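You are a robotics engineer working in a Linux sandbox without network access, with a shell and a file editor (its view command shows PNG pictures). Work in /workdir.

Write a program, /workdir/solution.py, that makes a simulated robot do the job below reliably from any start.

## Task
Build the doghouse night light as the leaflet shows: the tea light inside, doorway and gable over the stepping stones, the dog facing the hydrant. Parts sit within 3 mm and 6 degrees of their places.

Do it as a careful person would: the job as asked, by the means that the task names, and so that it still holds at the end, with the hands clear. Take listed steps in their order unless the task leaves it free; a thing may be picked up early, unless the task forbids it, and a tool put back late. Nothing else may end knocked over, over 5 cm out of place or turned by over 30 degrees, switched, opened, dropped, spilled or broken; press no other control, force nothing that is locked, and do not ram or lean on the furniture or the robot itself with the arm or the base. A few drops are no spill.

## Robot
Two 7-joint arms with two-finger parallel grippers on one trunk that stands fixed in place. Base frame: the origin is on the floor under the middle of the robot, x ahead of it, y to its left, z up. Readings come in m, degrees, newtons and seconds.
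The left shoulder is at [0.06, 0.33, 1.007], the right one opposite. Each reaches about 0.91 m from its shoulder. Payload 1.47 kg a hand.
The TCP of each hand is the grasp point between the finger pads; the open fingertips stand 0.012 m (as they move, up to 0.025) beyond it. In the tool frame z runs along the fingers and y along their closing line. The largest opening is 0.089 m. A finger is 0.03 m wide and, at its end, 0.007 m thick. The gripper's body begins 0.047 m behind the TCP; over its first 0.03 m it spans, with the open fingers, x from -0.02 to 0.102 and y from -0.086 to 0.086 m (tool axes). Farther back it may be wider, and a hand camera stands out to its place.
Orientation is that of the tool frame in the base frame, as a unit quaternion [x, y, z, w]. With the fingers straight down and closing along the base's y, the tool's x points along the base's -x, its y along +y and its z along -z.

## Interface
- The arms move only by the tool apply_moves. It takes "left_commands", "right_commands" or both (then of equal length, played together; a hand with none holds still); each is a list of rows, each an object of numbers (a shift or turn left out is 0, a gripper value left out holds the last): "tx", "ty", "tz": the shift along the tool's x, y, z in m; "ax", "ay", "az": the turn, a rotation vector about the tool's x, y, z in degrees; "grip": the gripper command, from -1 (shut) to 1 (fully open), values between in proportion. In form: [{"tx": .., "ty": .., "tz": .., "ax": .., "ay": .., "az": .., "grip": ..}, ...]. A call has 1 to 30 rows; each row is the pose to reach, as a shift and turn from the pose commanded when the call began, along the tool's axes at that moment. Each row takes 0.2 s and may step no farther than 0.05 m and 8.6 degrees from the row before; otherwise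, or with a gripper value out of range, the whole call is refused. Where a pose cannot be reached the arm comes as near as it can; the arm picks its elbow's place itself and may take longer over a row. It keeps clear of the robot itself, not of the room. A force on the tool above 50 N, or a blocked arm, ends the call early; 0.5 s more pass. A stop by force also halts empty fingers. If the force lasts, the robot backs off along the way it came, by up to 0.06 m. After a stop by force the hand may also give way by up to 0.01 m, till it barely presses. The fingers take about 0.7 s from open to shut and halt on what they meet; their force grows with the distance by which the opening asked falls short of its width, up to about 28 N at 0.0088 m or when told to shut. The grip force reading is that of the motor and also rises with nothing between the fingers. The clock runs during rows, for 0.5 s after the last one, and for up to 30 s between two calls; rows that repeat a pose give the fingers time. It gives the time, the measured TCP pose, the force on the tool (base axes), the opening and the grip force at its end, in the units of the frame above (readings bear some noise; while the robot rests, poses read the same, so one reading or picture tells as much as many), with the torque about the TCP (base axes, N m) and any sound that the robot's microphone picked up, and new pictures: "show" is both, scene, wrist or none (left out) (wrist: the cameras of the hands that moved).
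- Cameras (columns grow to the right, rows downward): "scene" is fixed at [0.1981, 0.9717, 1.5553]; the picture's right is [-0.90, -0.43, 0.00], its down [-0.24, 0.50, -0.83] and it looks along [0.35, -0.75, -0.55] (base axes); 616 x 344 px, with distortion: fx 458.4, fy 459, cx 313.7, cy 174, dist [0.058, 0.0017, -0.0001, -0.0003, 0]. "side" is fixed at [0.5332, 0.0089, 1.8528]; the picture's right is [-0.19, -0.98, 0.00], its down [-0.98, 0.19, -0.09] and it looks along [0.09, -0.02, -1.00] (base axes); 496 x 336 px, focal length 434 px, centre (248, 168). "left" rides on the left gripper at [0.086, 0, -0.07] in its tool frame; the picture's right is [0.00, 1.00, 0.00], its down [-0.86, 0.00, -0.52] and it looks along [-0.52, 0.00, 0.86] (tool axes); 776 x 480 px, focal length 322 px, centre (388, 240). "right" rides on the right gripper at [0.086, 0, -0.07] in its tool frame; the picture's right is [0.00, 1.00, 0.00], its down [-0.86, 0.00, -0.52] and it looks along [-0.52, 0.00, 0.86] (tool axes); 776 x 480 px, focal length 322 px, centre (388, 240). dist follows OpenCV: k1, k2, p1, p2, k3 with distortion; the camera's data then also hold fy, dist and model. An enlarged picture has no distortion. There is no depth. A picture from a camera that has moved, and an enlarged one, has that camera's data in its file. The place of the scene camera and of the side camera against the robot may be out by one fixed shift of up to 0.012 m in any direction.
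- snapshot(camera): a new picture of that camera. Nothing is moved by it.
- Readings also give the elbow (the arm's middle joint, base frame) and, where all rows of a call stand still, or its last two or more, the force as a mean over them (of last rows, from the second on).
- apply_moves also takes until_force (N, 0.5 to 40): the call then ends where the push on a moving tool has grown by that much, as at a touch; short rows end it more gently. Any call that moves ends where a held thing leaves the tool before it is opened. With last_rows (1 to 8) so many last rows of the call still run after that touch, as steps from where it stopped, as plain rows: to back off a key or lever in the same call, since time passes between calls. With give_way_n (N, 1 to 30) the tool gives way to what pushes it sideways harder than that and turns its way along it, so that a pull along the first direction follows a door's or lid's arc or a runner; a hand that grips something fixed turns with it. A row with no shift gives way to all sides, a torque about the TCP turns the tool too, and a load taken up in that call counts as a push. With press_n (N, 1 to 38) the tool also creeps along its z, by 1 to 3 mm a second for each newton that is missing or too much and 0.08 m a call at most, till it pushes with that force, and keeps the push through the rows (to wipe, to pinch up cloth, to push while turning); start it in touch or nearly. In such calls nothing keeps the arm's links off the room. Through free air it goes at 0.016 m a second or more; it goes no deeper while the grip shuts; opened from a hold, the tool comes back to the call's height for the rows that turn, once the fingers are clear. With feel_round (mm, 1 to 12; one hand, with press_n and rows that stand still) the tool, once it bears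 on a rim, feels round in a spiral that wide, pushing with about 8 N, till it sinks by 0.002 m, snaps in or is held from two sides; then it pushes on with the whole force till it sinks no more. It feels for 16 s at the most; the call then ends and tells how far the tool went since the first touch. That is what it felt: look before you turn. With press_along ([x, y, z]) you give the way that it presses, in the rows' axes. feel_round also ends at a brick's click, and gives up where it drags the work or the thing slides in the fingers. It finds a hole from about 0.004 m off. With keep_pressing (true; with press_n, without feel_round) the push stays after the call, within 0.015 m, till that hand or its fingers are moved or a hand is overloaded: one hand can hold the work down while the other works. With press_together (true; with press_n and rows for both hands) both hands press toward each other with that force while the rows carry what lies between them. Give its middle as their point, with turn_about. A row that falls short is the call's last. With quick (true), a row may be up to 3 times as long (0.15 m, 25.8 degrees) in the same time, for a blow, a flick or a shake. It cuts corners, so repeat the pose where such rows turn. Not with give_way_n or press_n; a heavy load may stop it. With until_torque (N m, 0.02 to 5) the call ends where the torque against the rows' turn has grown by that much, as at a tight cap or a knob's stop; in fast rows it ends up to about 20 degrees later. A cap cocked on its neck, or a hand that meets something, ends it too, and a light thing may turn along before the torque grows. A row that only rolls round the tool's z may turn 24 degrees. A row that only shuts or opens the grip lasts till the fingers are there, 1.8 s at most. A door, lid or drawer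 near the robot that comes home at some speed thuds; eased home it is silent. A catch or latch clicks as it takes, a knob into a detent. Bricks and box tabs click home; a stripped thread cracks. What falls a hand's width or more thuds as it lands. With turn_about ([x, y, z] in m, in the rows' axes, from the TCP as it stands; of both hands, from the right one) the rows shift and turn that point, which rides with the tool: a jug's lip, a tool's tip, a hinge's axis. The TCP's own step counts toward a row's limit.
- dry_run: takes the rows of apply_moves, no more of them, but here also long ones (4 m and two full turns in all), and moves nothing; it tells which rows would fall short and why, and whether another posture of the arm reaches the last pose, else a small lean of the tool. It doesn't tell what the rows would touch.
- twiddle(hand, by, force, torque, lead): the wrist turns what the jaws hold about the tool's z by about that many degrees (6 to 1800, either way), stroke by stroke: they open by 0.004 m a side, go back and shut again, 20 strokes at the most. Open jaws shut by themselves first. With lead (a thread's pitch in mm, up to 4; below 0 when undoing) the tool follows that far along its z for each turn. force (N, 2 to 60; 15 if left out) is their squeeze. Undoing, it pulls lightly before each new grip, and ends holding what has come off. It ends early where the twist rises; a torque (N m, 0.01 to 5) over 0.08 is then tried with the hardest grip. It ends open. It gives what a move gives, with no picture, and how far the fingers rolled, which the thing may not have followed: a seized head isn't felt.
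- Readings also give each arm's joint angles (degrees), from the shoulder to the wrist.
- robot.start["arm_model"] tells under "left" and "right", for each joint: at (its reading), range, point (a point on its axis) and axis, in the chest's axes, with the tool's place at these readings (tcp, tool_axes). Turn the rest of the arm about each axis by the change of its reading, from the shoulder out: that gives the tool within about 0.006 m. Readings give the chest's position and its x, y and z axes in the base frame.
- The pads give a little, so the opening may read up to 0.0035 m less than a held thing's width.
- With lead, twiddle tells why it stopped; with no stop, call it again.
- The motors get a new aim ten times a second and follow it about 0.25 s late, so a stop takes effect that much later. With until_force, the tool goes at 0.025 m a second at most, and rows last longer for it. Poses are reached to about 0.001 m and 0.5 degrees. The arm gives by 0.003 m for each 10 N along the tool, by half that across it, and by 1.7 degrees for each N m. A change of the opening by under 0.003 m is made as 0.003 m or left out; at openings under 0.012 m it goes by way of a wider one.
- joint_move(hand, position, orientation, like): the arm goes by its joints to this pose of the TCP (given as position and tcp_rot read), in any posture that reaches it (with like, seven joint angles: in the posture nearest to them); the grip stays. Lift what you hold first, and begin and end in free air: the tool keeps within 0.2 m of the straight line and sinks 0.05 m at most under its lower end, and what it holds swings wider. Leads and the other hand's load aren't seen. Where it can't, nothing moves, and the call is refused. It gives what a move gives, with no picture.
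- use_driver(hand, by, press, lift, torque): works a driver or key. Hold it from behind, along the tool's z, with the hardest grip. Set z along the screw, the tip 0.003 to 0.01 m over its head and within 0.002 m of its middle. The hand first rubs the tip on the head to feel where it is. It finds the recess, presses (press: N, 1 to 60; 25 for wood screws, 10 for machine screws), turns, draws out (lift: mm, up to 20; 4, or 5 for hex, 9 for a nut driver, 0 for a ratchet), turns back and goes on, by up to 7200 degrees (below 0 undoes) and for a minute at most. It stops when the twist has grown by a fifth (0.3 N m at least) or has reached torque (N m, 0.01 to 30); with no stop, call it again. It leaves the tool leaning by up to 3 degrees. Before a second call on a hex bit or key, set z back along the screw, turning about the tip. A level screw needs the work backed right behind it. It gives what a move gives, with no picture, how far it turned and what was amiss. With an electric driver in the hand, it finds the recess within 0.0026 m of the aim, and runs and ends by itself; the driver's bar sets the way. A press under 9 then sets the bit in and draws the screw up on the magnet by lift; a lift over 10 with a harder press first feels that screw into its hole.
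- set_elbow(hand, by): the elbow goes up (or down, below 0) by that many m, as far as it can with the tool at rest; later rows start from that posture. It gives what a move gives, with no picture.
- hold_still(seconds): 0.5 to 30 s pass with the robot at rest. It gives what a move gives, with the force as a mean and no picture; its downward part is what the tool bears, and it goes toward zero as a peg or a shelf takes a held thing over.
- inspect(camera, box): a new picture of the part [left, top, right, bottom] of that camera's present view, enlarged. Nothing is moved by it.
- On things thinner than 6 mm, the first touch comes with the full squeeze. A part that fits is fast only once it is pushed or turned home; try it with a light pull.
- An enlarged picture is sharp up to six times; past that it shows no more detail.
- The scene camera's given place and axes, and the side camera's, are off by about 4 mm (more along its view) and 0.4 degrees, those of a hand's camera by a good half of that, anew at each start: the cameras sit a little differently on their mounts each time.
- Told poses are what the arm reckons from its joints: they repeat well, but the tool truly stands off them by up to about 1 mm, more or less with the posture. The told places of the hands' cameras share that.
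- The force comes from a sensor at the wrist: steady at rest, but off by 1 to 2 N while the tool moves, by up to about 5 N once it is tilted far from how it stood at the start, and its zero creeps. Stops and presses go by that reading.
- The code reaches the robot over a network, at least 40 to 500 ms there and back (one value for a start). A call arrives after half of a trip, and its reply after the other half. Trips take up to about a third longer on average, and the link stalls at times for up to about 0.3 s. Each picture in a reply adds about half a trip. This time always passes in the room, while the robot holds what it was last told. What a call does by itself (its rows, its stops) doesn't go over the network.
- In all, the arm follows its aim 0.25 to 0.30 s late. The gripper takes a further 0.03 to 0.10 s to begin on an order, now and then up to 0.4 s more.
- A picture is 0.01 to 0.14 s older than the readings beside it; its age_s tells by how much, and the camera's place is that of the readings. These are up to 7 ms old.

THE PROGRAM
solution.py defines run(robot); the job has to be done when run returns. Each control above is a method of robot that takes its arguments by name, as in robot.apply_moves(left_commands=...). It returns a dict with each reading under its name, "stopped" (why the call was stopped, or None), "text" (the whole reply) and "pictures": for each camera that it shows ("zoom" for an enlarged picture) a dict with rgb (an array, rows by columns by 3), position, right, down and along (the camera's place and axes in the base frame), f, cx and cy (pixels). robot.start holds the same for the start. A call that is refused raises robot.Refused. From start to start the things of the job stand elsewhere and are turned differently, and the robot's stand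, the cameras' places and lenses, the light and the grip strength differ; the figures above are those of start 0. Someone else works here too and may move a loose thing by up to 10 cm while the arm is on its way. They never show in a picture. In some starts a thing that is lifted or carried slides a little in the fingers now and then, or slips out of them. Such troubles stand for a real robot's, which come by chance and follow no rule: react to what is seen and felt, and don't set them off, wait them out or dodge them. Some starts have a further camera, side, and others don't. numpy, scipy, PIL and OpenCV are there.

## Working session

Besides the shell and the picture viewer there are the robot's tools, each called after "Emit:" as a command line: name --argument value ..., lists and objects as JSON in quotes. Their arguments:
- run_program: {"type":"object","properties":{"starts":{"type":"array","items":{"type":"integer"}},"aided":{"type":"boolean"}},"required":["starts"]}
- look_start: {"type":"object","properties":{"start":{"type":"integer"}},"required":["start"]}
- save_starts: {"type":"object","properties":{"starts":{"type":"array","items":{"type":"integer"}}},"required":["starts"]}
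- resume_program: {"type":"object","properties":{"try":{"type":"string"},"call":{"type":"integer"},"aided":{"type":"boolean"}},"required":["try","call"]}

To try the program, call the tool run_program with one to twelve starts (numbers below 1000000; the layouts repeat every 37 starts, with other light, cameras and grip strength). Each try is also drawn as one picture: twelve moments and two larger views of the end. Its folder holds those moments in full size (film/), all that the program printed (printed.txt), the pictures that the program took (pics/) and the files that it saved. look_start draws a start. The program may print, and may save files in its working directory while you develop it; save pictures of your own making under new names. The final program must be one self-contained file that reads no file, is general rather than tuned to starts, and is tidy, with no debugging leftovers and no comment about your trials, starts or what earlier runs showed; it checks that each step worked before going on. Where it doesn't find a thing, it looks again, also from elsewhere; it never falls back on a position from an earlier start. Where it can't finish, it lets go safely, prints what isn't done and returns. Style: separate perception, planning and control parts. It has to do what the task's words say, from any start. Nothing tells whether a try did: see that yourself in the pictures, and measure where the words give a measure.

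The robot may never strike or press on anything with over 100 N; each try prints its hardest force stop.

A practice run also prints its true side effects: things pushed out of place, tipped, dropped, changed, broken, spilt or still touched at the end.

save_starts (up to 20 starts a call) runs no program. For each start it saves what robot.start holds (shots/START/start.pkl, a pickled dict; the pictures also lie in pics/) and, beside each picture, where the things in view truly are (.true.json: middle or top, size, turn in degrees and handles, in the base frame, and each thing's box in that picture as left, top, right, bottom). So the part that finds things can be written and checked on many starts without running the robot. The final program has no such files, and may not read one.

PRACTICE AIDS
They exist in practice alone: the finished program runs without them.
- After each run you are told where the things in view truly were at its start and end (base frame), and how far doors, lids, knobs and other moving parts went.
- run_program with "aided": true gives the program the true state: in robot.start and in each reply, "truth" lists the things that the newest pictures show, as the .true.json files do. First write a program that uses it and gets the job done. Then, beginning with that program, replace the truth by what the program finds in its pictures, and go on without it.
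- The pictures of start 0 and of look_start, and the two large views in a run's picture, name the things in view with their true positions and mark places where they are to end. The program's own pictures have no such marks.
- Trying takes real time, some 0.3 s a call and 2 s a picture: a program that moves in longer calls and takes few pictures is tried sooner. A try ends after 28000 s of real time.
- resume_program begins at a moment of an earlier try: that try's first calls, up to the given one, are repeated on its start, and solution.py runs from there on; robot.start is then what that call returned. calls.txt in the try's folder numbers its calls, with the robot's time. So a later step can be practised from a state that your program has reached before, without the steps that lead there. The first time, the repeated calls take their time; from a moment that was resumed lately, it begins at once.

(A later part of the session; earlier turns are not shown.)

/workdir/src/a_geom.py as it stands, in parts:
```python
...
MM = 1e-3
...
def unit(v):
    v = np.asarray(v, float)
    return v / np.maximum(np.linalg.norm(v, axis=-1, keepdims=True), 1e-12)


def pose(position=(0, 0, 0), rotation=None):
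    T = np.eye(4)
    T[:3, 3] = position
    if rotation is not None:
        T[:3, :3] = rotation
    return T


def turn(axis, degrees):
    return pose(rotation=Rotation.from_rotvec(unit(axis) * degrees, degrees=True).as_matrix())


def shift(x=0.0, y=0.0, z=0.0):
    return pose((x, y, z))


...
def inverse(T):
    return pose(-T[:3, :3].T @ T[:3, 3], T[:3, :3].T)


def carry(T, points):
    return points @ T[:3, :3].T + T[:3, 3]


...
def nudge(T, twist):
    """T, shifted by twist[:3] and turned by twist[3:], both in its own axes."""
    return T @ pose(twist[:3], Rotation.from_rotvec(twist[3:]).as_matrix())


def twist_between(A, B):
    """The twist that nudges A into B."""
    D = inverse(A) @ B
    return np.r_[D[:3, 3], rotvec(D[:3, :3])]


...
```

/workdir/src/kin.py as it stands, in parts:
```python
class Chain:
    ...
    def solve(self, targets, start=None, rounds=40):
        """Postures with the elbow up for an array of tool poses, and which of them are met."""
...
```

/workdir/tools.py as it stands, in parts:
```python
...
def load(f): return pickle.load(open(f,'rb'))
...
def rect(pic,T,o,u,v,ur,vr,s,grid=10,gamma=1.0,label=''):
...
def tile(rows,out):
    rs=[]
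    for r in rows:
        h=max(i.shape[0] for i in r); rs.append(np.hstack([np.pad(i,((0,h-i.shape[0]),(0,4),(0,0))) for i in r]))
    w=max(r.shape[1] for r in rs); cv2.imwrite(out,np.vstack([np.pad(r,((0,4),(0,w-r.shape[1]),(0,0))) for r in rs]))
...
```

View /workdir/tmp/m1.png

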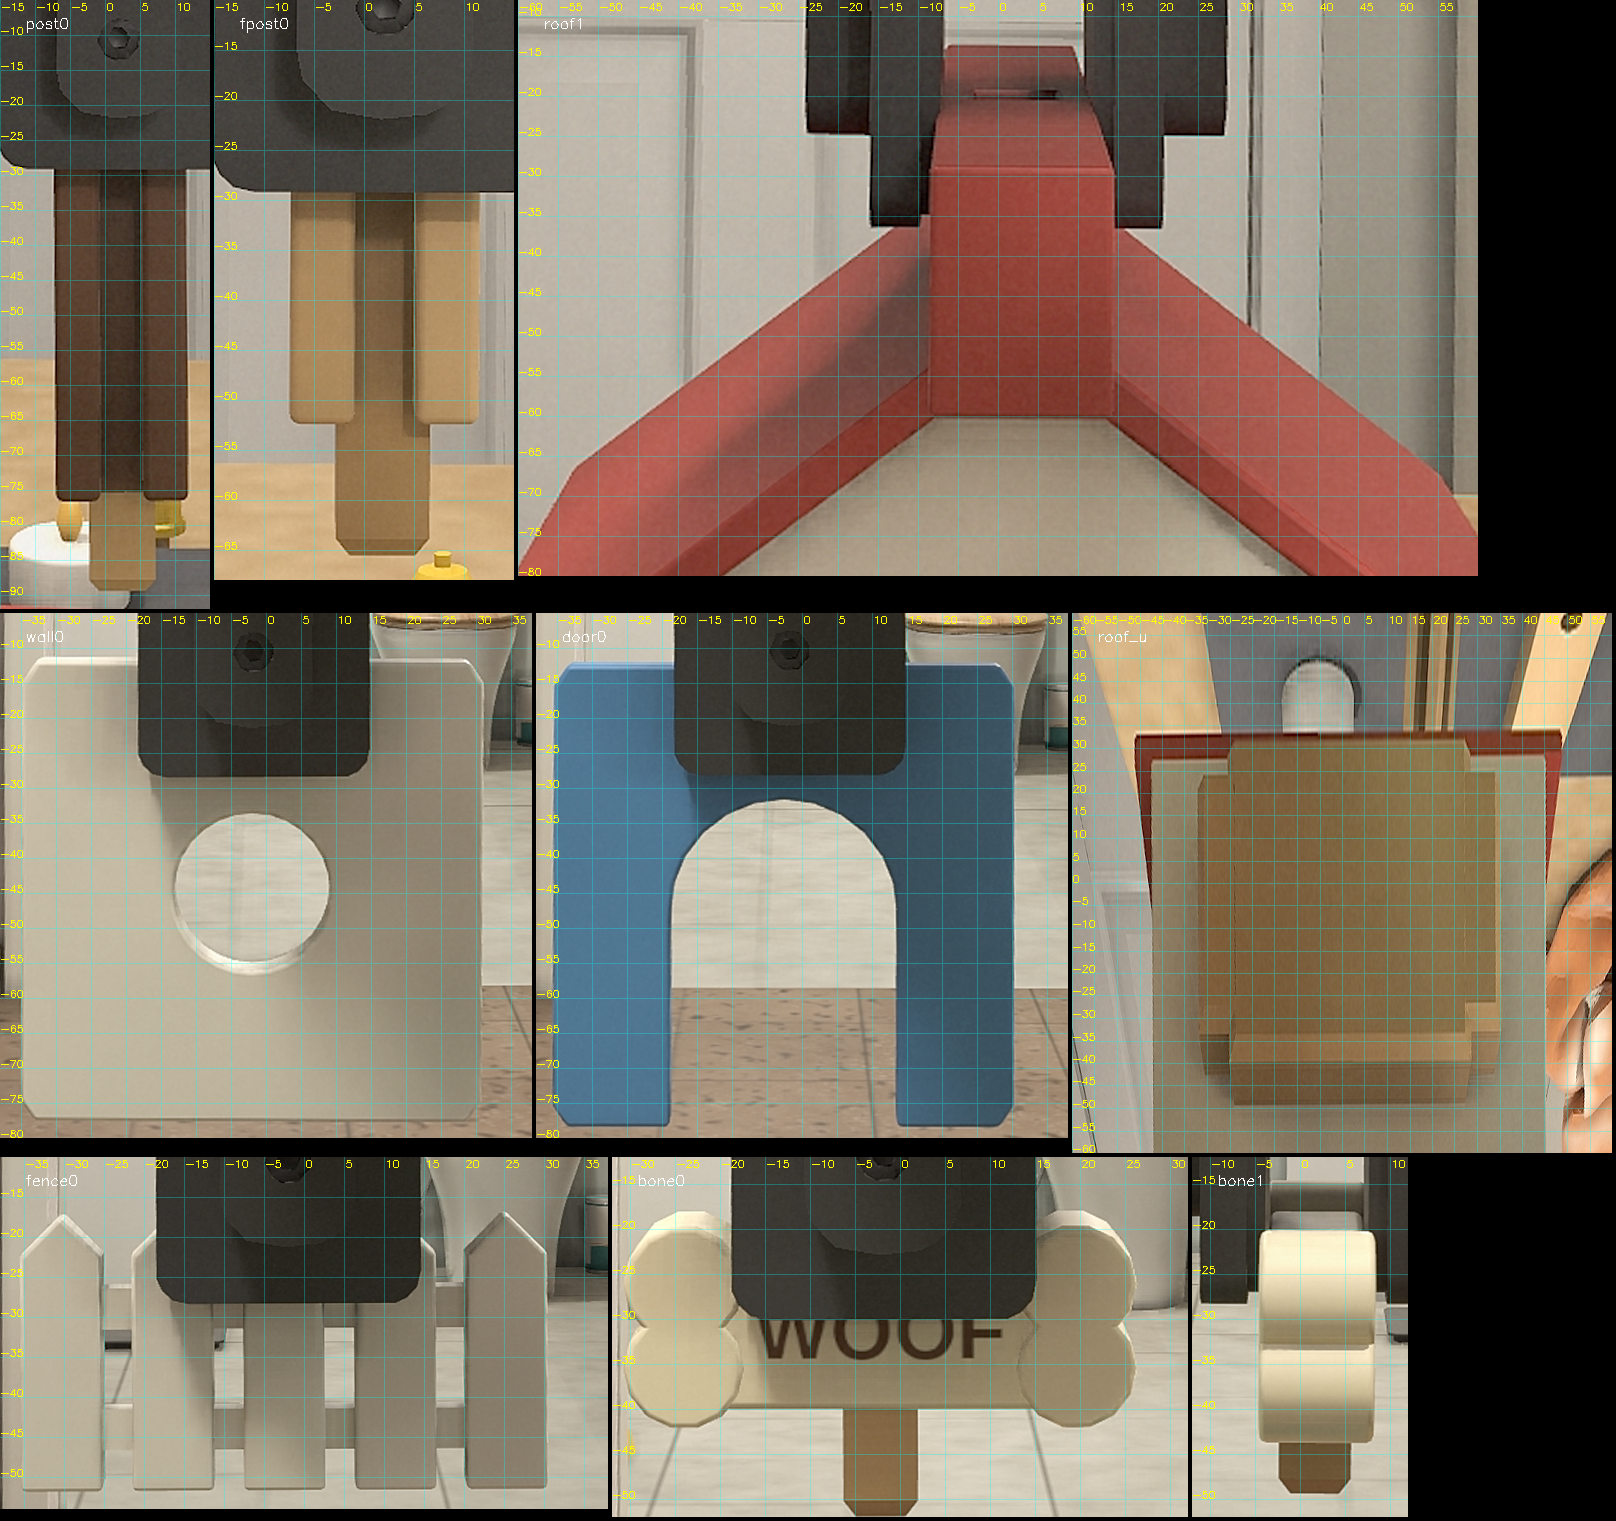

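```bash
cd /workdir && cat > tmp/t.py <<'EOF'
exec(open('tools.py').read())
d='runs/009_start5/'
from scipy.optimize import least_squares
# rough hole triangulation over the right-hand views
pics=[load(d+f'bR{i}.pkl') for i in range(6)]+[load(d+f'bL{i}.pkl') for i in range(4)]
for z in np.arange(0.762,0.778,0.002):
    ims=[cv2.cvtColor(rect(p,np.eye(4),(0,0,z*1000),-Y,X,(-30,170),(510,660),2,grid=1000),cv2.COLOR_BGR2GRAY).astype(float) for p in pics[:5]]
    print(round(z,3),np.std([i/i.mean() for i in ims],0).mean())
tile([[rect(pics[0],np.eye(4),(0,0,770),-Y,X,(-55,190),(495,675),4.4),rect(load(d+'tea_20.pkl'),pose([.487,-.47,.751])@turn(Z,20),(0,0,0),-Y,Z,(-30,30),(-10,50),8,grid=5)],
[rect(load(d+'rack_180.pkl'),np.eye(4),(0,0,766),-Y,X,(200,520),(570,740),2.4),rect(load(d+'rackL_180.pkl'),np.eye(4),(0,0,766),-Y,X,(-390,-40),(480,740),2.3)]],'tmp/m1.png')
EOF
python3 tmp/t.py
```

```text
0.762 0.1617226367215895
0.764 0.15519384157614982
0.766 0.14959430724118725
0.768 0.15127793494454594
0.77 0.15751881420789854
0.772 0.16882316476395978
0.774 0.17928190803987504
0.776 0.18981063599055734
0.778 0.19845635914339568
```

View /workdir/tmp/m1.png

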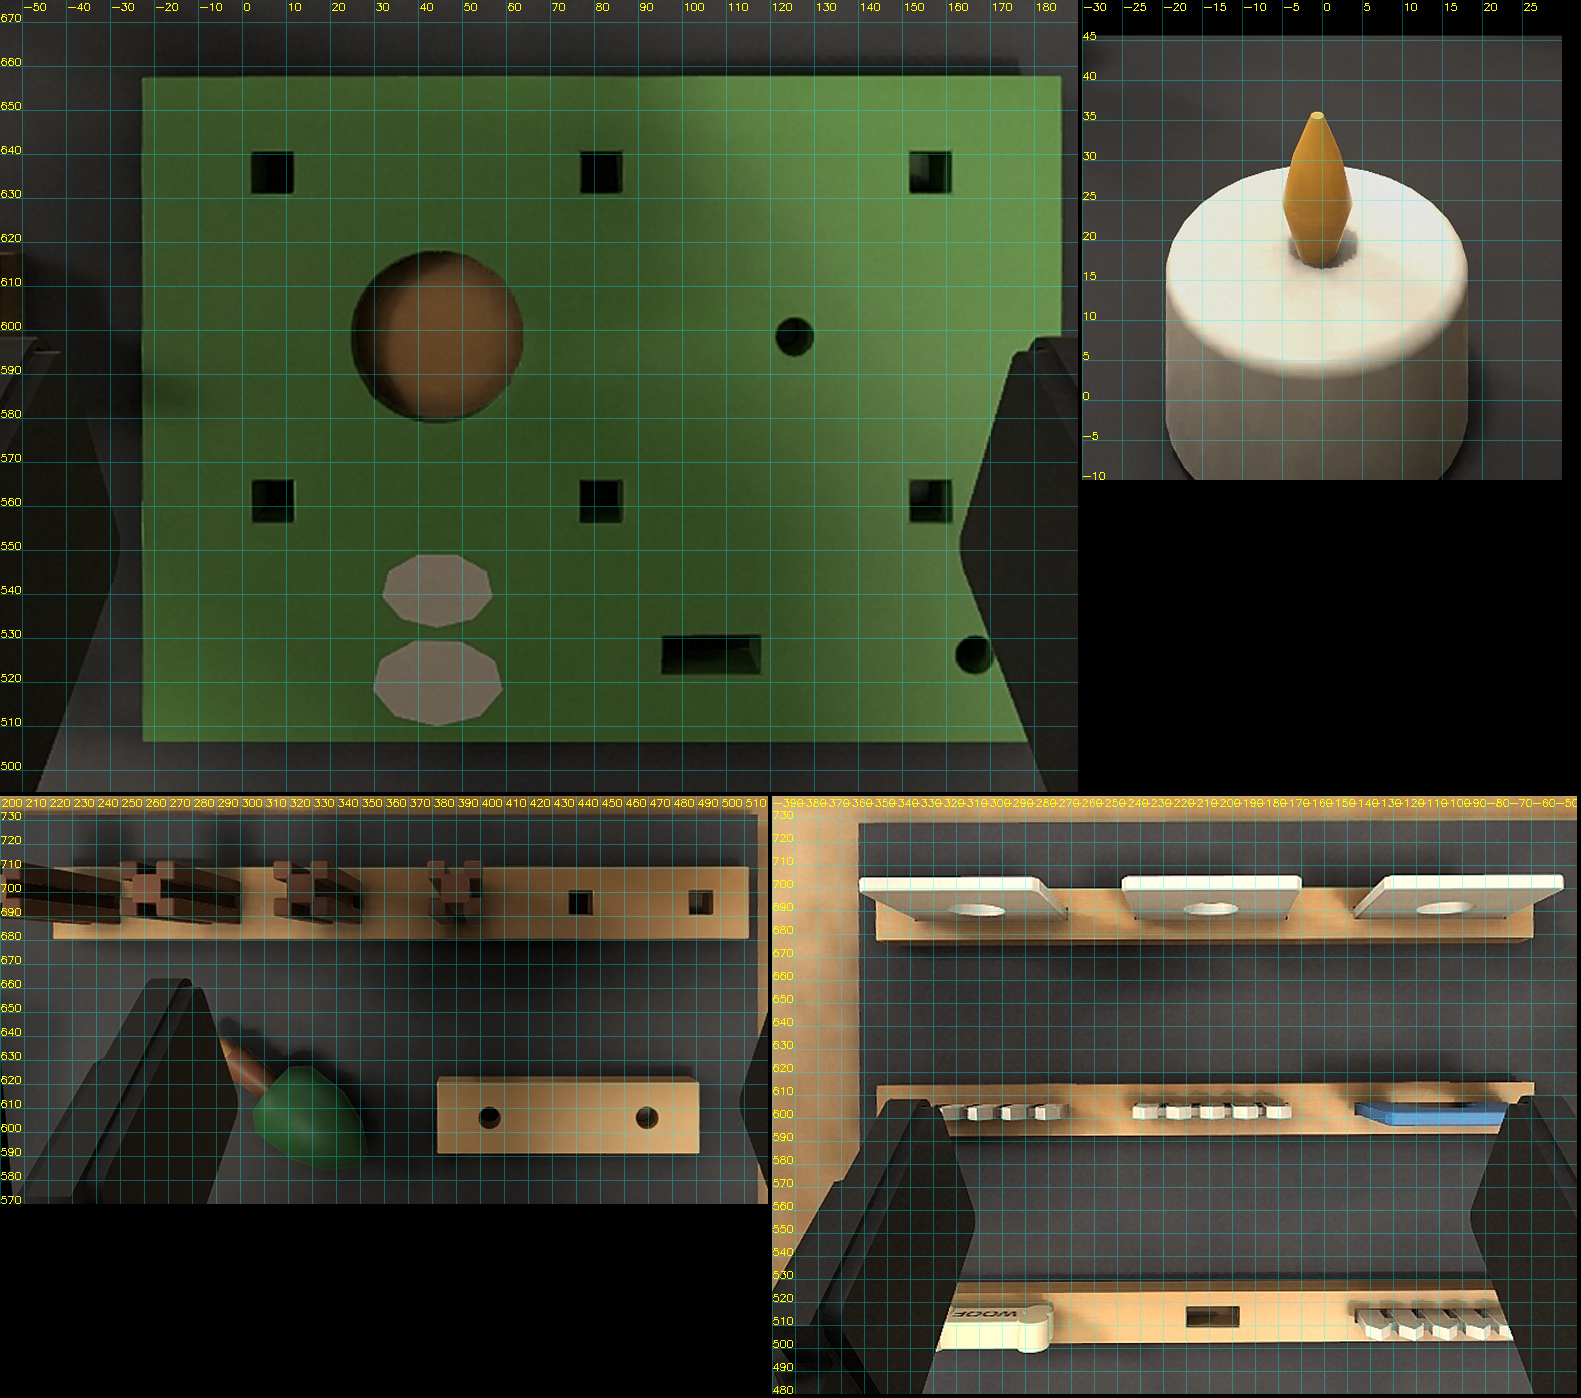

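```bash
cd /workdir && cat > src/b_shape.py <<'EOF'


# ======================================================================
# Shapes: unions of convex pieces, written down in millimetres
# ======================================================================

def box(x, y, z):
    """Corners of a box; each side is a (low, high) pair, or a half width."""
    sides = [side if isinstance(side, tuple) else (-side, side) for side in (x, y, z)]
    return np.array(list(itertools.product(*sides)), float)


def slab(outline, half):
    """An outline in x and z, drawn out along y."""
    sides = half if isinstance(half, tuple) else (-half, half)
    return np.array([(x, y, z) for x, z in outline for y in sides], float)


def oval(x, y, rx, ry=None, corners=24):
    a = np.linspace(0, 2 * np.pi, corners, endpoint=False)
    return np.column_stack([x + rx * np.cos(a), y + (ry or rx) * np.sin(a)])


def oblong(x, y, hx, hy):
    return np.array([(x - hx, y - hy), (x + hx, y - hy), (x + hx, y + hy), (x - hx, y + hy)])


def lathe(*profile, corners=20):
    """A body of revolution about z, from (radius, height) pairs."""
    return np.array([(x, y, z) for r, z in profile for x, y in oval(0, 0, r, corners=corners)])


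def peg(hx, hy, length, top=0.0, chamfer=1.5):
    return np.vstack([box(hx, hy, (chamfer - length, top)),
                      box(hx - chamfer, hy - chamfer, (-length, top))])


def on_top(outline, z):
    """A closed line on a level face."""
    return np.array([(x, y, z) for x, y in outline], float), Z


def on_side(outline, y):
    """A closed line on a face that looks along y."""
    return np.array([(x, y, z) for x, z in outline], float), np.sign(y) * Y


def cut_line(a, b, spacing):
    """Evenly spread points on a line, and the length that each stands for."""
    length = np.linalg.norm(b - a)
    n = max(1, round(length / spacing))
    return a + np.outer((np.arange(n) + 0.5) / n, b - a), length / n


class Shape:
    """Holds the faces of its pieces, and sample points on its edges and its skin.

    A piece is (corners, colour) or (corners, colour, radius of its rounded edges).
    Marks are lines on flat faces: the rims of holes.
    """

    def __init__(self, pieces, marks=(), spacing=1.5):
        hulls = [ConvexHull(piece[0] * MM) for piece in pieces]
        faces = [np.unique(h.equations.round(6) + 0.0, axis=0) for h in hulls]
        self.planes = np.vstack(faces)
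        self.first_plane = np.cumsum([0] + [len(f) for f in faces[:-1]])
        self.corners = np.vstack([h.points[h.vertices] for h in hulls])
        self.piece_corners = [h.points[h.vertices] for h in hulls]
        self.colours = [piece[1] for piece in pieces]
        self.low, self.high = self.corners.min(0), self.corners.max(0)
        self.middle = (self.low + self.high) / 2
        self.radius = np.linalg.norm(self.corners - self.middle, axis=1).max()
        self._sample_edges(pieces, hulls, marks, spacing * MM)
        self._sample_skin(hulls, 2 * spacing * MM)

    def piece_distances(self, points):
        """How far each point is outside each piece (a lower bound; negative inside)."""
        heights = points @ self.planes[:, :3].T + self.planes[:, 3]
        return np.maximum.reduceat(heights, self.first_plane, axis=1)

    def distance(self, points):
        return self.piece_distances(points).min(1)

    def hides(self, eye, points):
        """Which points cannot be seen from the eye."""
        at_eye = self.planes[:, :3] @ eye + self.planes[:, 3]
        rise = (points - eye) @ self.planes[:, :3].T
        crossing = -at_eye / np.where(rise == 0, 1e-12, rise)
        enter = np.maximum.reduceat(np.where(rise < 0, crossing, 0), self.first_plane, axis=1)
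        leave = np.minimum.reduceat(np.where(rise >= 0, crossing, 1), self.first_plane, axis=1)
        return (enter < np.minimum(leave, 1)).any(1)

    def _sample_edges(self, pieces, hulls, marks, spacing):
        rows = []
        for index, (piece, hull) in enumerate(zip(pieces, hulls)):
            rounding = piece[2] * MM if len(piece) > 2 else 0.0
            for i, neighbours in enumerate(hull.neighbors):
                for k, j in enumerate(neighbours):
                    n1, n2 = hull.equations[i, :3], hull.equations[j, :3]
                    if j > i and n1 @ n2 < 0.9999:
                        a, b = hull.points[np.delete(hull.simplices[i], k)]
                        points, length = cut_line(a, b, spacing)
                        rows += [np.r_[p, unit(b - a), n1, n2, length, rounding, index] for p in points]
        for line, normal in marks:
            for a, b in zip(line * MM, np.roll(line, 1, axis=0) * MM):
                points, length = cut_line(a, b, spacing)
                rows += [np.r_[p, unit(b - a), normal, normal, length, 0, -1] for p in points]
        rows = np.array(rows)
        owner = rows[:, 14].astype(int)
        depth = self.piece_distances(rows[:, :3])
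        alike = np.array(self.colours)[owner, None] == np.array(self.colours)
        buried = depth < np.where(alike, 0.05 * MM, -0.05 * MM)
        buried[np.arange(len(rows)), owner] = False
        on_skin = np.abs(depth.min(1)) < 0.1 * MM
        rows = rows[np.where(owner < 0, on_skin, ~buried.any(1))]
        self.edge_point, self.edge_along = rows[:, 0:3], rows[:, 3:6]
        self.edge_n1, self.edge_n2 = rows[:, 6:9], rows[:, 9:12]
        self.edge_length, self.edge_rounding = rows[:, 12], rows[:, 13]
        self.edge_is_mark = rows[:, 14] < 0
        self.edge_is_sharp = self.edge_is_mark | (np.sum(self.edge_n1 * self.edge_n2, 1) < 0.72)

    def _sample_skin(self, hulls, spacing):
        rng = np.random.default_rng(0)
        points, normals, owners = [], [], []
        for index, hull in enumerate(hulls):
            triangles = hull.points[hull.simplices]
            area = np.linalg.norm(np.cross(*(triangles[:, 1:] - triangles[:, :1]).swapaxes(0, 1)), axis=1)
            n = int(hull.area / spacing ** 2) + 1
            chosen = np.searchsorted(np.cumsum(area) / area.sum(), (np.arange(n) + 0.5) / n)
            points.append(np.einsum("nk,nkj->nj", rng.dirichlet((1, 1, 1), n), triangles[chosen]))
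            normals.append(hull.equations[chosen, :3])
            owners.append(np.full(n, index))
        points, normals, owners = map(np.concatenate, (points, normals, owners))
        bare = self.distance(points + 0.1 * MM * normals) > 0
        self.skin_point, self.skin_normal = points[bare], normals[bare]
        self.skin_colour = np.array(self.colours)[owners[bare]]


@dataclass(eq=False)
class Body:
    """A shape at a pose in the robot's base frame."""
    shape: Shape
    T: np.ndarray

    @property
    def middle(self):
        return carry(self.T, self.shape.middle)

    def distance(self, points):
        return self.shape.distance(carry(inverse(self.T), points))

    def hides(self, eye, points):
        hidden = np.zeros(len(points), bool)
        rays, offset = unit(points - eye), self.middle - eye
        near = np.flatnonzero(offset @ offset - (rays @ offset) ** 2 < self.shape.radius ** 2)
        if len(near):
            back = inverse(self.T)
            hidden[near] = self.shape.hides(carry(back, eye), carry(back, points[near]))
        return hidden
EOF
cat > src/c_kit.py <<'EOF'


# ======================================================================
# The kit. Plate and tray have their origin in the middle of the house, level with
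# the plate's top; the stepping stones lie toward -x. A part has its origin where
# it is seated, and z up.
# ======================================================================

PITCH = 75.6
HOUSE_HOLES = [(x * PITCH / 2, y * PITCH / 2) for y in (1, -1) for x in (1, -1)]
FENCE_HOLES = [(x * PITCH / 2, -1.5 * PITCH) for x in (1, -1)]
TREE_HOLE, HYDRANT_HOLE, DOG_SLOT = (0.0, -82.2), (-73.0, -123.8), (-73.0, -63.0)
MAT_TOP, TABLE_TOP, RACK_TOP = -16.0, -26.5, -1.0


def plate_shape():
    rims = [oblong(x, y, 4.9, 4.9) for x, y in HOUSE_HOLES + FENCE_HOLES]
    rims += [oval(0, 0, 19.8, corners=40), oval(*TREE_HOLE, 4.4), oval(*HYDRANT_HOLE, 4.4),
             oblong(*DOG_SLOT, 4.4, 11.4)]
    return Shape([(box((-93.0, 60.0), (-143.5, 68.0), (MAT_TOP, 0.0)), "grass")],
                 [on_top(rim, 0.0) for rim in rims], spacing=2.0)


def tray_shape():
    height = (MAT_TOP, RACK_TOP)
    racks = [box((x - 11, x + 11), (110.0, 395.0), height) for x in (90, 5, -85)]
    racks += [box((80.0, 110.0), (-465.0, -175.0), height), box((-10.0, 20.0), (-445.0, -335.0), height)]
    rims = [oblong(95, y, 4.9, 4.9) for y in (-395, -445)] + [oval(5, y, 4.4) for y in (-357, -423)]
    mat = box((-170.0, 130.0), (-465.0, 400.0), (TABLE_TOP, MAT_TOP))
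    return Shape([(mat, "mat")] + [(rack, "wood", 0.6) for rack in racks],
                 [on_top(rim, RACK_TOP) for rim in rims], spacing=4.0)


def post_shape(height, colour):
    bars = [box(x, y, (0.0, height)) for x in ((-9, -3), (3, 9)) for y in ((-9, -3), (3, 9))]
    return Shape([(bar, colour, 0.8) for bar in bars]
                 + [(box(4.5, 4.5, (0.0, height)), colour), (peg(4.5, 4.5, 12), "wood")])


def wall_shape():
    outline = [(s * x, z) for s in (1, -1) for x, z in ((30.5, 0), (32.5, 3), (32.5, 62), (30.5, 65))]
    return Shape([(slab(outline, 2.5), "white", 0.6)],
                 [on_side(oval(0, 32.5, 11.2), y) for y in (2.5, -2.5)], spacing=2.0)


def doorway_shape():
    outlines = [[(s * x, z) for x, z in half] for s in (1, -1) for half in (
        ((16, 0), (30.5, 0), (32.5, 3), (32.5, 62), (30.5, 65), (16, 65)),
        ((16, 30), (14.8, 36.1), (16, 65), (14.8, 65)), ((14.8, 36.1), (11.3, 41.3), (11.3, 65), (14.8, 65)),
        ((11.3, 41.3), (6.1, 44.8), (6.1, 65), (11.3, 65)), ((6.1, 44.8), (0, 46), (0, 65), (6.1, 65)))]
    return Shape([(slab(outline, 2.5), "blue", 0.6) for outline in outlines], spacing=2.0)


def fence_shape():
    pickets = [slab([(x - 5, 0), (x + 5, 0), (x + 5, 29.5), (x, 34.3), (x - 5, 29.5)], 2.5)
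               for x in np.linspace(-27.5, 27.5, 5)]
    rails = [box(30, 1.5, z) for z in ((5, 10), (20, 25))]
    return Shape([(p, "white", 0.6) for p in pickets] + [(r, "white") for r in rails], spacing=2.0)


def roof_shape():
    slopes = [slab([(s * 54, 0), (s * 44.5, 0), (s * 8, 27), (s * 8, 32)], 52) for s in (1, -1)]
    gable = slab([(-44.5, 0), (44.5, 0), (8, 27), (-8, 27)], 50)
    plug = [peg(33.5, 27.0, 8, chamfer=2), peg(27.0, 33.5, 8, chamfer=2)]
    return Shape([(p, "red", 0.4) for p in slopes + [box(8, 52, (27, 52))]]
                 + [(gable, "white")] + [(p, "wood") for p in plug],
                 [on_top(oblong(0, 0, 4.4, 4.4), 52)], spacing=3.0)


def bone_shape():
    knobs = [slab(oval(x, z, 6.5, corners=14), 6) for x in (-21, 21) for z in (4.5, 13.5)]
    return Shape([(p, "cream", 0.5) for p in knobs + [box(21, 6, (0, 18))]] + [(peg(4, 4, 12), "wood")])


def tea_light_shape():
    return Shape([(lathe((19, 0), (19, 18), corners=32), "white", 1.2),
                  (lathe((2.5, 18), (4.2, 26), (3, 31), (0.7, 38), corners=12), "flame")])


def hydrant_shape():
    nozzles = [carry(turn(Z, a) @ turn(Y, 90), lathe((3.2, 0), (3.2, 9.5), corners=12)) + (0, 0, 17)
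               for a in (0, 90, 180)]
    body = [lathe((9.5, 0), (9.5, 3)), lathe((7.7, 3), (7.7, 25)),
            lathe((9, 25), (8, 28), (5, 32)), lathe((1.8, 32), (1.8, 35), corners=10)]
    return Shape([(p, "yellow") for p in body + nozzles]
                 + [(lathe((2.5, -12), (4, -10.5), (4, 0), corners=14), "wood")], spacing=1.2)


def tree_shape():
    crown = lathe((8, 18), (16, 26), (17, 40), (11, 56), (3, 66))
    return Shape([(crown, "leaf"), (lathe((6.5, 0), (5, 19), corners=14), "bark"),
                  (lathe((2.5, -12), (4, -10.5), (4, 0), corners=14), "wood")])


def dog_shape():
    return Shape([(box(22, 7, (0, 3)), "leaf", 0.6), (peg(11, 4, 12), "wood"),
                  (box((-22, 17), 7, (11, 23)), "fur", 2.0)])
EOF
cat > src/d_fit.py <<'EOF'


# ======================================================================
# Perception: fitting shapes to the edges in pictures
# ======================================================================

def sample(image, pixels):
    """The image's values at an array of (column, row) places."""
    pixels = np.asarray(pixels, np.float32)
    return cv2.remap(image, pixels[..., 0], pixels[..., 1], cv2.INTER_LINEAR,
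                     borderMode=cv2.BORDER_REPLICATE)


class View:
    """A picture, the pose of its camera, and what of the robot is in its way."""

    def __init__(self, picture, T, hand=None, screens=()):
        self.rgb, self.f = picture["rgb"], picture["f"]
        self.centre = np.array([picture["cx"], picture["cy"]]) - 0.5
        self.size = np.array(self.rgb.shape[1::-1])
        self.T, self.told, self.hand, self.screens = T, T, hand, list(screens)
        self.tones = cv2.GaussianBlur(np.sqrt(self.rgb.astype(np.float32) + 6), (0, 0), 0.9)

    @property
    def eye(self):
        return self.T[:3, 3]

    def project(self, points):
        """Pixels and depths of points."""
        local = (points - self.eye) @ self.T[:3, :3]
        depth = np.maximum(local[..., 2], 1e-3)
        return self.centre + self.f * local[..., :2] / depth[..., None], depth

    def frames(self, pixels, border=3):
        return np.all((pixels > border) & (pixels < self.size - 1 - border), axis=-1)

    def lands(self, pixels, height):
        """Where the rays through pixels meet a level plane."""
        rays = np.column_stack([(pixels - self.centre) / self.f, np.ones(len(pixels))]) @ self.T[:3, :3].T
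        return self.eye + rays * ((height - self.eye[2]) / np.minimum(rays[:, 2], -1e-3))[:, None]

    def sees(self, points, bodies):
        seen = self.frames(self.project(points)[0])
        for body in [*bodies, *self.screens]:
            index = np.flatnonzero(seen)
            seen[index] = ~body.hides(self.eye, points[index])
        return seen


@dataclass
class Outline:
    """The edges of a body that show in one view, as samples in the body's frame."""
    point: np.ndarray
    along: np.ndarray
    weight: np.ndarray
    outward: np.ndarray
    is_rim: np.ndarray


def outline(view, body, others=(), most=400):
    s = body.shape
    ray = unit(carry(inverse(body.T), view.eye) - s.edge_point)
    front1, front2 = np.sum(ray * s.edge_n1, 1) > 0, np.sum(ray * s.edge_n2, 1) > 0
    is_rim = front1 != front2
    across = np.cross(ray, s.edge_along)
    shown = np.linalg.norm(across, axis=1)
    index = np.flatnonzero((is_rim | (front1 & s.edge_is_sharp)) & (shown > 0.25))
    index = index[view.frames(view.project(carry(body.T, s.edge_point[index]))[0])]
    if len(index) > 1.5 * most:
        index = index[np.linspace(0, len(index) - 1, int(1.5 * most)).astype(int)]
    both = s.edge_n1[index] + s.edge_n2[index]
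    seen = view.sees(carry(body.T, s.edge_point[index] + 0.2 * MM * unit(both)), [body, *others])
    index, both = index[seen], both[seen]
    side = unit(across[index]) * np.sign(np.sum(across[index] * both, 1))[:, None]
    outward = np.where(is_rim[index, None], side, unit(both))
    inset = both / (1 + np.sum(s.edge_n1[index] * s.edge_n2[index], 1))[:, None]
    point = s.edge_point[index] + s.edge_rounding[index, None] * (outward - inset)
    trusted = is_rim[index] | s.edge_is_mark[index]
    weight = s.edge_length[index] * shown[index] * np.where(trusted, 1.0, 0.35)
    return Outline(point, s.edge_along[index], weight, outward, is_rim[index])


def edge_pixels(view, T, edges):
    """Pixels, depths and picture normals of an outline whose body is at T."""
    pixels, depth = view.project(carry(T, edges.point))
    tangent = unit(view.project(carry(T, edges.point + 0.1 * MM * edges.along))[0] - pixels)
    return pixels, depth, tangent[:, ::-1] * (1, -1)


def nearest_edges(view, pixels, normals, reach):
    """Looks along each normal for an edge; gives its offset (pixels) and how clear it is (0..1)."""
    span = int(np.ceil(2 * reach)) + 2
    steps = np.arange(-span, span + 1)
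    line = pixels[:, None] + steps[:, None] * normals[:, None]
    beside = 1.5 * normals[:, None, ::-1] * (1, -1)
    tones = [sample(view.tones, line + k * beside) for k in (-1, 0, 1)]
    profile = sum(tones) / 3
    slope = np.linalg.norm(profile[:, 2:] - profile[:, :-2], axis=2) / 2
    sideways = np.linalg.norm(tones[2] - tones[0], axis=2)[:, 2:-2] / 3
    before, here, after = slope[:, :-2], slope[:, 1:-1], slope[:, 2:]
    clear = np.maximum(here - sideways - 0.04, 0) * ((here >= before) & (here > after))
    merit = clear ** 0.7 * np.exp(-0.5 * (steps[2:-2] / reach) ** 2)
    best = np.arange(len(pixels)), merit.argmax(1)
    bend = np.maximum(2 * here[best] - before[best] - after[best], 1e-6)
    offset = steps[2:-2][best[1]] + np.clip(0.5 * (after[best] - before[best]) / bend, -0.5, 0.5)
    return offset, clear[best] / (clear[best] + 0.12)


def slack(distance, degrees):
    """Standard deviations of a twist, from one figure or three for each half."""
    return np.r_[np.broadcast_to(distance, 3), np.radians(np.broadcast_to(degrees, 3))]


class Fit:
    """Moves bodies, and cameras, until their outlines lie on the edges in the views.

    free: {body: slack of its present pose}. anchors: bodies of known pose, which hold the
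    cameras. others: bodies that only hide things. view_slack: how far each camera may be from
    its told pose. mount_slack: the same for an error that all views of one hand share.
    """

    def __init__(self, views, free, anchors=(), others=(), view_slack=None, mount_slack=None):
        self.views, self.free = list(views), dict(free)
        self.shown = [*free, *anchors]
        self.bodies = self.shown + [b for b in others if b not in self.shown]
        self.start = {body: body.T for body in free}
        self.slack = dict(free)
        if view_slack is not None:
            self.slack.update({view: view_slack for view in views})
        if mount_slack is not None:
            self.slack.update({view.hand: mount_slack for view in views})
        self.column = {key: slice(6 * i, 6 * i + 6) for i, key in enumerate(self.slack)}
        self.state = np.zeros(6 * len(self.slack))
        self.prior = 1 / np.concatenate(list(self.slack.values())) ** 2
        self.information = np.diag(self.prior)

    def run(self, reaches=(3, 2, 1.2, 0.7, 0.5)):
        """One round for each reach: how far (mm) an edge may be from where it is expected."""
        for reach in reaches:
            pairs = [(view, body, outline(view, body, [b for b in self.bodies if b is not body]))
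                     for view in self.views for body in self.shown]
            pairs = [pair for pair in pairs if len(pair[2].point) > 5]
            for _ in range(2 if pairs else 0):
                self._step(*map(np.concatenate, zip(*[self._equations(*p, reach * MM) for p in pairs])))
        return self

    def twist(self, key):
        return self.state[self.column[key]] if key in self.column else np.zeros(6)

    def spread(self, key):
        """What is left of the uncertainty of a body's or camera's twist."""
        return np.sqrt(np.diag(np.linalg.inv(self.information))[self.column[key]])

    def _equations(self, view, body, edges, reach):
        pixels, depth, normals = edge_pixels(view, body.T, edges)
        per_metre = view.f / np.median(depth)
        reach = max(reach * per_metre, 1.3)
        offset, clear = nearest_edges(view, pixels, normals, reach)
        local = carry(inverse(view.T) @ body.T, edges.point)
        slope = np.column_stack([normals, -np.sum(normals * local[:, :2], 1) / depth]) * (view.f / depth)[:, None]
        J = np.zeros((len(offset), len(self.state)))
        for key in (view, view.hand):
            if key in self.column:
                J[:, self.column[key]] = -np.hstack([slope, np.cross(local, slope)])
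        if body in self.column:
            slope = slope @ view.T[:3, :3].T @ body.T[:3, :3]
            J[:, self.column[body]] = np.hstack([slope, np.cross(edges.point, slope)])
        noise = np.hypot(0.4, 0.15 * MM * per_metre)
        weight = clear * edges.weight / (8 * MM) / noise ** 2
        return J, offset, weight, np.full(len(offset), max(0.6 * reach, 1.2 * noise))

    def _step(self, J, offset, weight, scale):
        step = np.zeros(len(self.state))
        for widening in (2.0, 1.3, 1.0, 1.0):
            robust = weight / (1 + ((offset - J @ step) / (widening * scale)) ** 2) ** 2
            self.information = (J.T * robust) @ J + np.diag(self.prior)
            step = np.linalg.solve(self.information, (J.T * robust) @ offset - self.prior * self.state)
        self.state += step
        for body in self.free:
            body.T = nudge(body.T, step[self.column[body]])
            self.state[self.column[body]] = twist_between(self.start[body], body.T)
        for view in self.views:
            if view in self.column or view.hand in self.column:
                view.T = nudge(view.told, self.twist(view) + self.twist(view.hand))


def edge_support(views, body, others=(), tolerance=0.5 * MM):
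    """The share of a body's outline that lies on edges in the views, and that outline's length."""
    found = total = 0.0
    for view in views:
        edges = outline(view, body, others)
        if len(edges.point) > 5:
            pixels, depth, normals = edge_pixels(view, body.T, edges)
            reach = max(tolerance * view.f / np.median(depth), 1.0)
            offset, clear = nearest_edges(view, pixels, normals, reach)
            found += edges.weight @ (np.minimum(1, 1.5 * clear) * np.exp(-0.5 * (offset / reach) ** 2))
            total += edges.weight.sum()
    return found / max(total, 1e-9), total
EOF
cat >> tools.py <<'EOF'
for _f in ('b_shape','c_kit','d_fit'): exec(open(f'/workdir/src/{_f}.py').read())
def told(p):
    return pose(p['position'],Rotation.from_matrix(np.array([p['right'],p['down'],p['along']]).T).as_matrix())
def mkview(f,mount=None,screens=()):
    p=load(f); T=told(p)
    if mount is not None: T=nudge(T,mount[p['side']])
    v=View(p,T,p['side'],screens); v.pic=p; return v
def aspic(v): return dict(rgb=v.rgb,f=v.f,cx=v.centre[0]+.5,cy=v.centre[1]+.5,position=v.eye,right=v.T[:3,0],down=v.T[:3,1],along=v.T[:3,2])
def draw(v,bodies,others=(),s=1,crop=None,flip=False,gamma=0.8):
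    im=cv2.resize((255*(v.rgb[:,:,::-1]/255.)**gamma).astype(np.uint8),None,fx=s,fy=s,interpolation=cv2.INTER_CUBIC); allp=[]
    for b in bodies:
        e=outline(v,b,[o for o in [*bodies,*others] if o is not b],most=3000)
        if not len(e.point): continue
        p=(v.project(carry(b.T,e.point))[0]+.5)*s-.5; allp.append(p)
        for q,r in zip(p,e.is_rim): cv2.circle(im,(int(round(q[0]*16)),int(round(q[1]*16))),12,(0,255,0) if r else (255,255,0),-1,cv2.LINE_AA,4)
    if crop is not None and allp:
        p=allp[0]; a=np.maximum(p.min(0)-crop,0).astype(int); b=(p.max(0)+crop).astype(int); im=im[a[1]:b[1],a[0]:b[0]]
    return im[::-1,::-1].copy() if flip else im
EOF
cat > tmp/t.py <<'EOF'
exec(open('tools.py').read())
import time
d='runs/009_start5/'
vs=[mkview(d+f'bR{i}.pkl') for i in range(6)]+[mkview(d+f'bL{i}.pkl') for i in range(4)]
plate=Body(plate_shape(),shift(0.600,-0.045,0.767))
t=time.time()
F=Fit(vs,{plate:slack(0.01,3)},view_slack=slack(0.5*MM,0.08),mount_slack=slack(3*MM,0.4)).run((5,4,3,2,1.2,.7,.5,.5)); print(time.time()-t)
print(plate.T)
for h in('left','right'): print(h,F.twist(h)*1000,F.spread(h)*1000)
for v in vs: print(v.hand,F.twist(v)*1000,edge_support([v],plate))
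pickle.dump({h:F.twist(h) for h in('left','right')},open('tmp/mount5.pkl','wb'))
# per feature residuals in the plate plane
from collections import defaultdict
acc=defaultdict(list)
feats={f'h{i}':h for i,h in enumerate(HOUSE_HOLES+FENCE_HOLES)}; feats.update(tea=(0,0),tree=TREE_HOLE,hyd=HYDRANT_HOLE,dog=DOG_SLOT)
for v in vs:
    e=outline(v,plate,most=3000); px,dep,nr=edge_pixels(v,plate.T,e); off,cl=nearest_edges(v,px,nr,3)
    P=carry(inverse(plate.T),v.lands(px+off[:,None]*nr,plate.T[2,3]))*1000; 
    P0=carry(inverse(plate.T),v.lands(px,plate.T[2,3]))*1000
    for p,p0,q,a,c in zip(P,P0,e.point*1000,e.along,cl):
        if c<.5 or q[2]<-.1: continue
        n=np.cross(a,Z)[:2]; k=min(feats,key=lambda k:np.hypot(*(q[:2]-feats[k]))); 
        if q[0]>59 or q[0]<-92 or q[1]>67 or q[1]<-143: 
            n=n*np.sign(n@q[:2]); acc['out',tuple(np.round(n))].append((p-p0)[:2]@n); continue
        n=n*np.sign(n@(q[:2]-feats[k])); acc[k].append((*n,1,(p-p0)[:2]@n))
for k,a in acc.items():
    a=np.array(a)
    if a.ndim==1: print(k,np.median(a)); continue
    w=np.ones(len(a))
    for _ in range(5): s=np.linalg.lstsq(a[:,:3]*w[:,None],a[:,3]*w,rcond=None)[0]; w=1/np.sqrt(1+((a[:,:3]@s-a[:,3])/.15)**2)
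    print(k,feats[k],s)
tile([[draw(vs[0],[plate]),draw(vs[5],[plate],flip=True)]],'tmp/m1.png')
EOF
python3 tmp/t.py
```

```text
0.4891841411590576
[[ 1.     -0.0001  0.0014  0.5972]
 [ 0.0001  1.     -0.0009 -0.0418]
 [-0.0014  0.0009  1.      0.7694]
 [ 0.      0.      0.      1.    ]]
left [-2.9874 -0.9345  0.6044 -1.8775  1.1276  3.1398] [0.5457 0.4829 0.9483 0.938  1.4744 2.6293]
right [-0.9307  0.4684 -2.5418 -0.6817 -2.2833  1.0025] [0.472  0.4048 0.9542 0.7311 1.2309 2.6458]
right [-0.3855  0.2103  0.0065  0.1104 -1.0518 -0.1678] (np.float64(0.9020931405996924), np.float64(1.104171115711884))
right [-0.4713 -0.1727 -0.0394  0.1965 -1.1864  0.0628] (np.float64(0.8852908787331232), np.float64(0.9534636643895558))
right [-0.1574  0.3083  0.1061 -0.9285 -0.1251  0.0807] (np.float64(0.9833453127006151), np.float64(0.9499405534252381))
right [ 0.5987  0.1662 -0.2176  0.5175  1.3019  0.0856] (np.float64(0.8320338072111286), np.float64(0.9215745688250714))
right [ 0.1526 -0.23   -0.1742  0.5203  0.2341 -0.1744] (np.float64(0.9503803445485153), np.float64(0.9711814776825999))
right [ 0.2369 -0.2691  0.248  -0.4435  0.7361  0.1531] (np.float64(0.8382730598177011), np.float64(0.8278358393896496))
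left [ 0.7801 -0.1941 -0.2156  0.4674  1.7784  1.0384] (np.float64(0.8956902289696281), np.float64(0.9765227667765808))
left [ 0.1094  0.3939  0.2208 -0.6637  0.2825  0.4014] (np.float64(0.9692408505591419), np.float64(0.9502225490998728))
left [-0.6227 -0.1742 -0.2523  1.2124 -1.6191 -1.0409] (np.float64(0.7980869953746443), np.float64(0.9202177565631766))
left [-0.3499 -0.0515  0.2639 -1.0912 -0.3966 -0.2734] (np.float64(0.8233458715095252), np.float64(0.803219827830904))
('out', (np.float64(-0.0), np.float64(-1.0))) -0.021845608193373778
('out', (np.float64(1.0), np.float64(0.0))) -0.04457949989744492
('out', (np.float64(-1.0), np.float64(0.0))) 0.00582198718073812
('out', (np.float64(-0.0), np.float64(1.0))) -0.07415720862469755
h0 (37.8, 37.8) [ 0.0995  0.052  -0.0338]
h1 (-37.8, 37.8) [ 0.0507  0.0245 -0.0187]
h2 (37.8, -37.8) [ 0.0596 -0.0149 -0.0482]
h3 (-37.8, -37.8) [ 0.0405  0.0158 -0.0453]
h4 (37.8, -113.39999999999999) [ 0.038  -0.0142 -0.0121]
h5 (-37.8, -113.39999999999999) [ 0.0333 -0.0343 -0.0058]
tea (0, 0) [-0.0057  0.0158  0.1303]
tree (0.0, -82.2) [ 0.0474  0.0127 -0.0404]
hyd (-73.0, -123.8) [-0.0367  0.2909 -0.0292]
dog (-73.0, -63.0) [ 0.0194 -0.0105  0.0232]
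```

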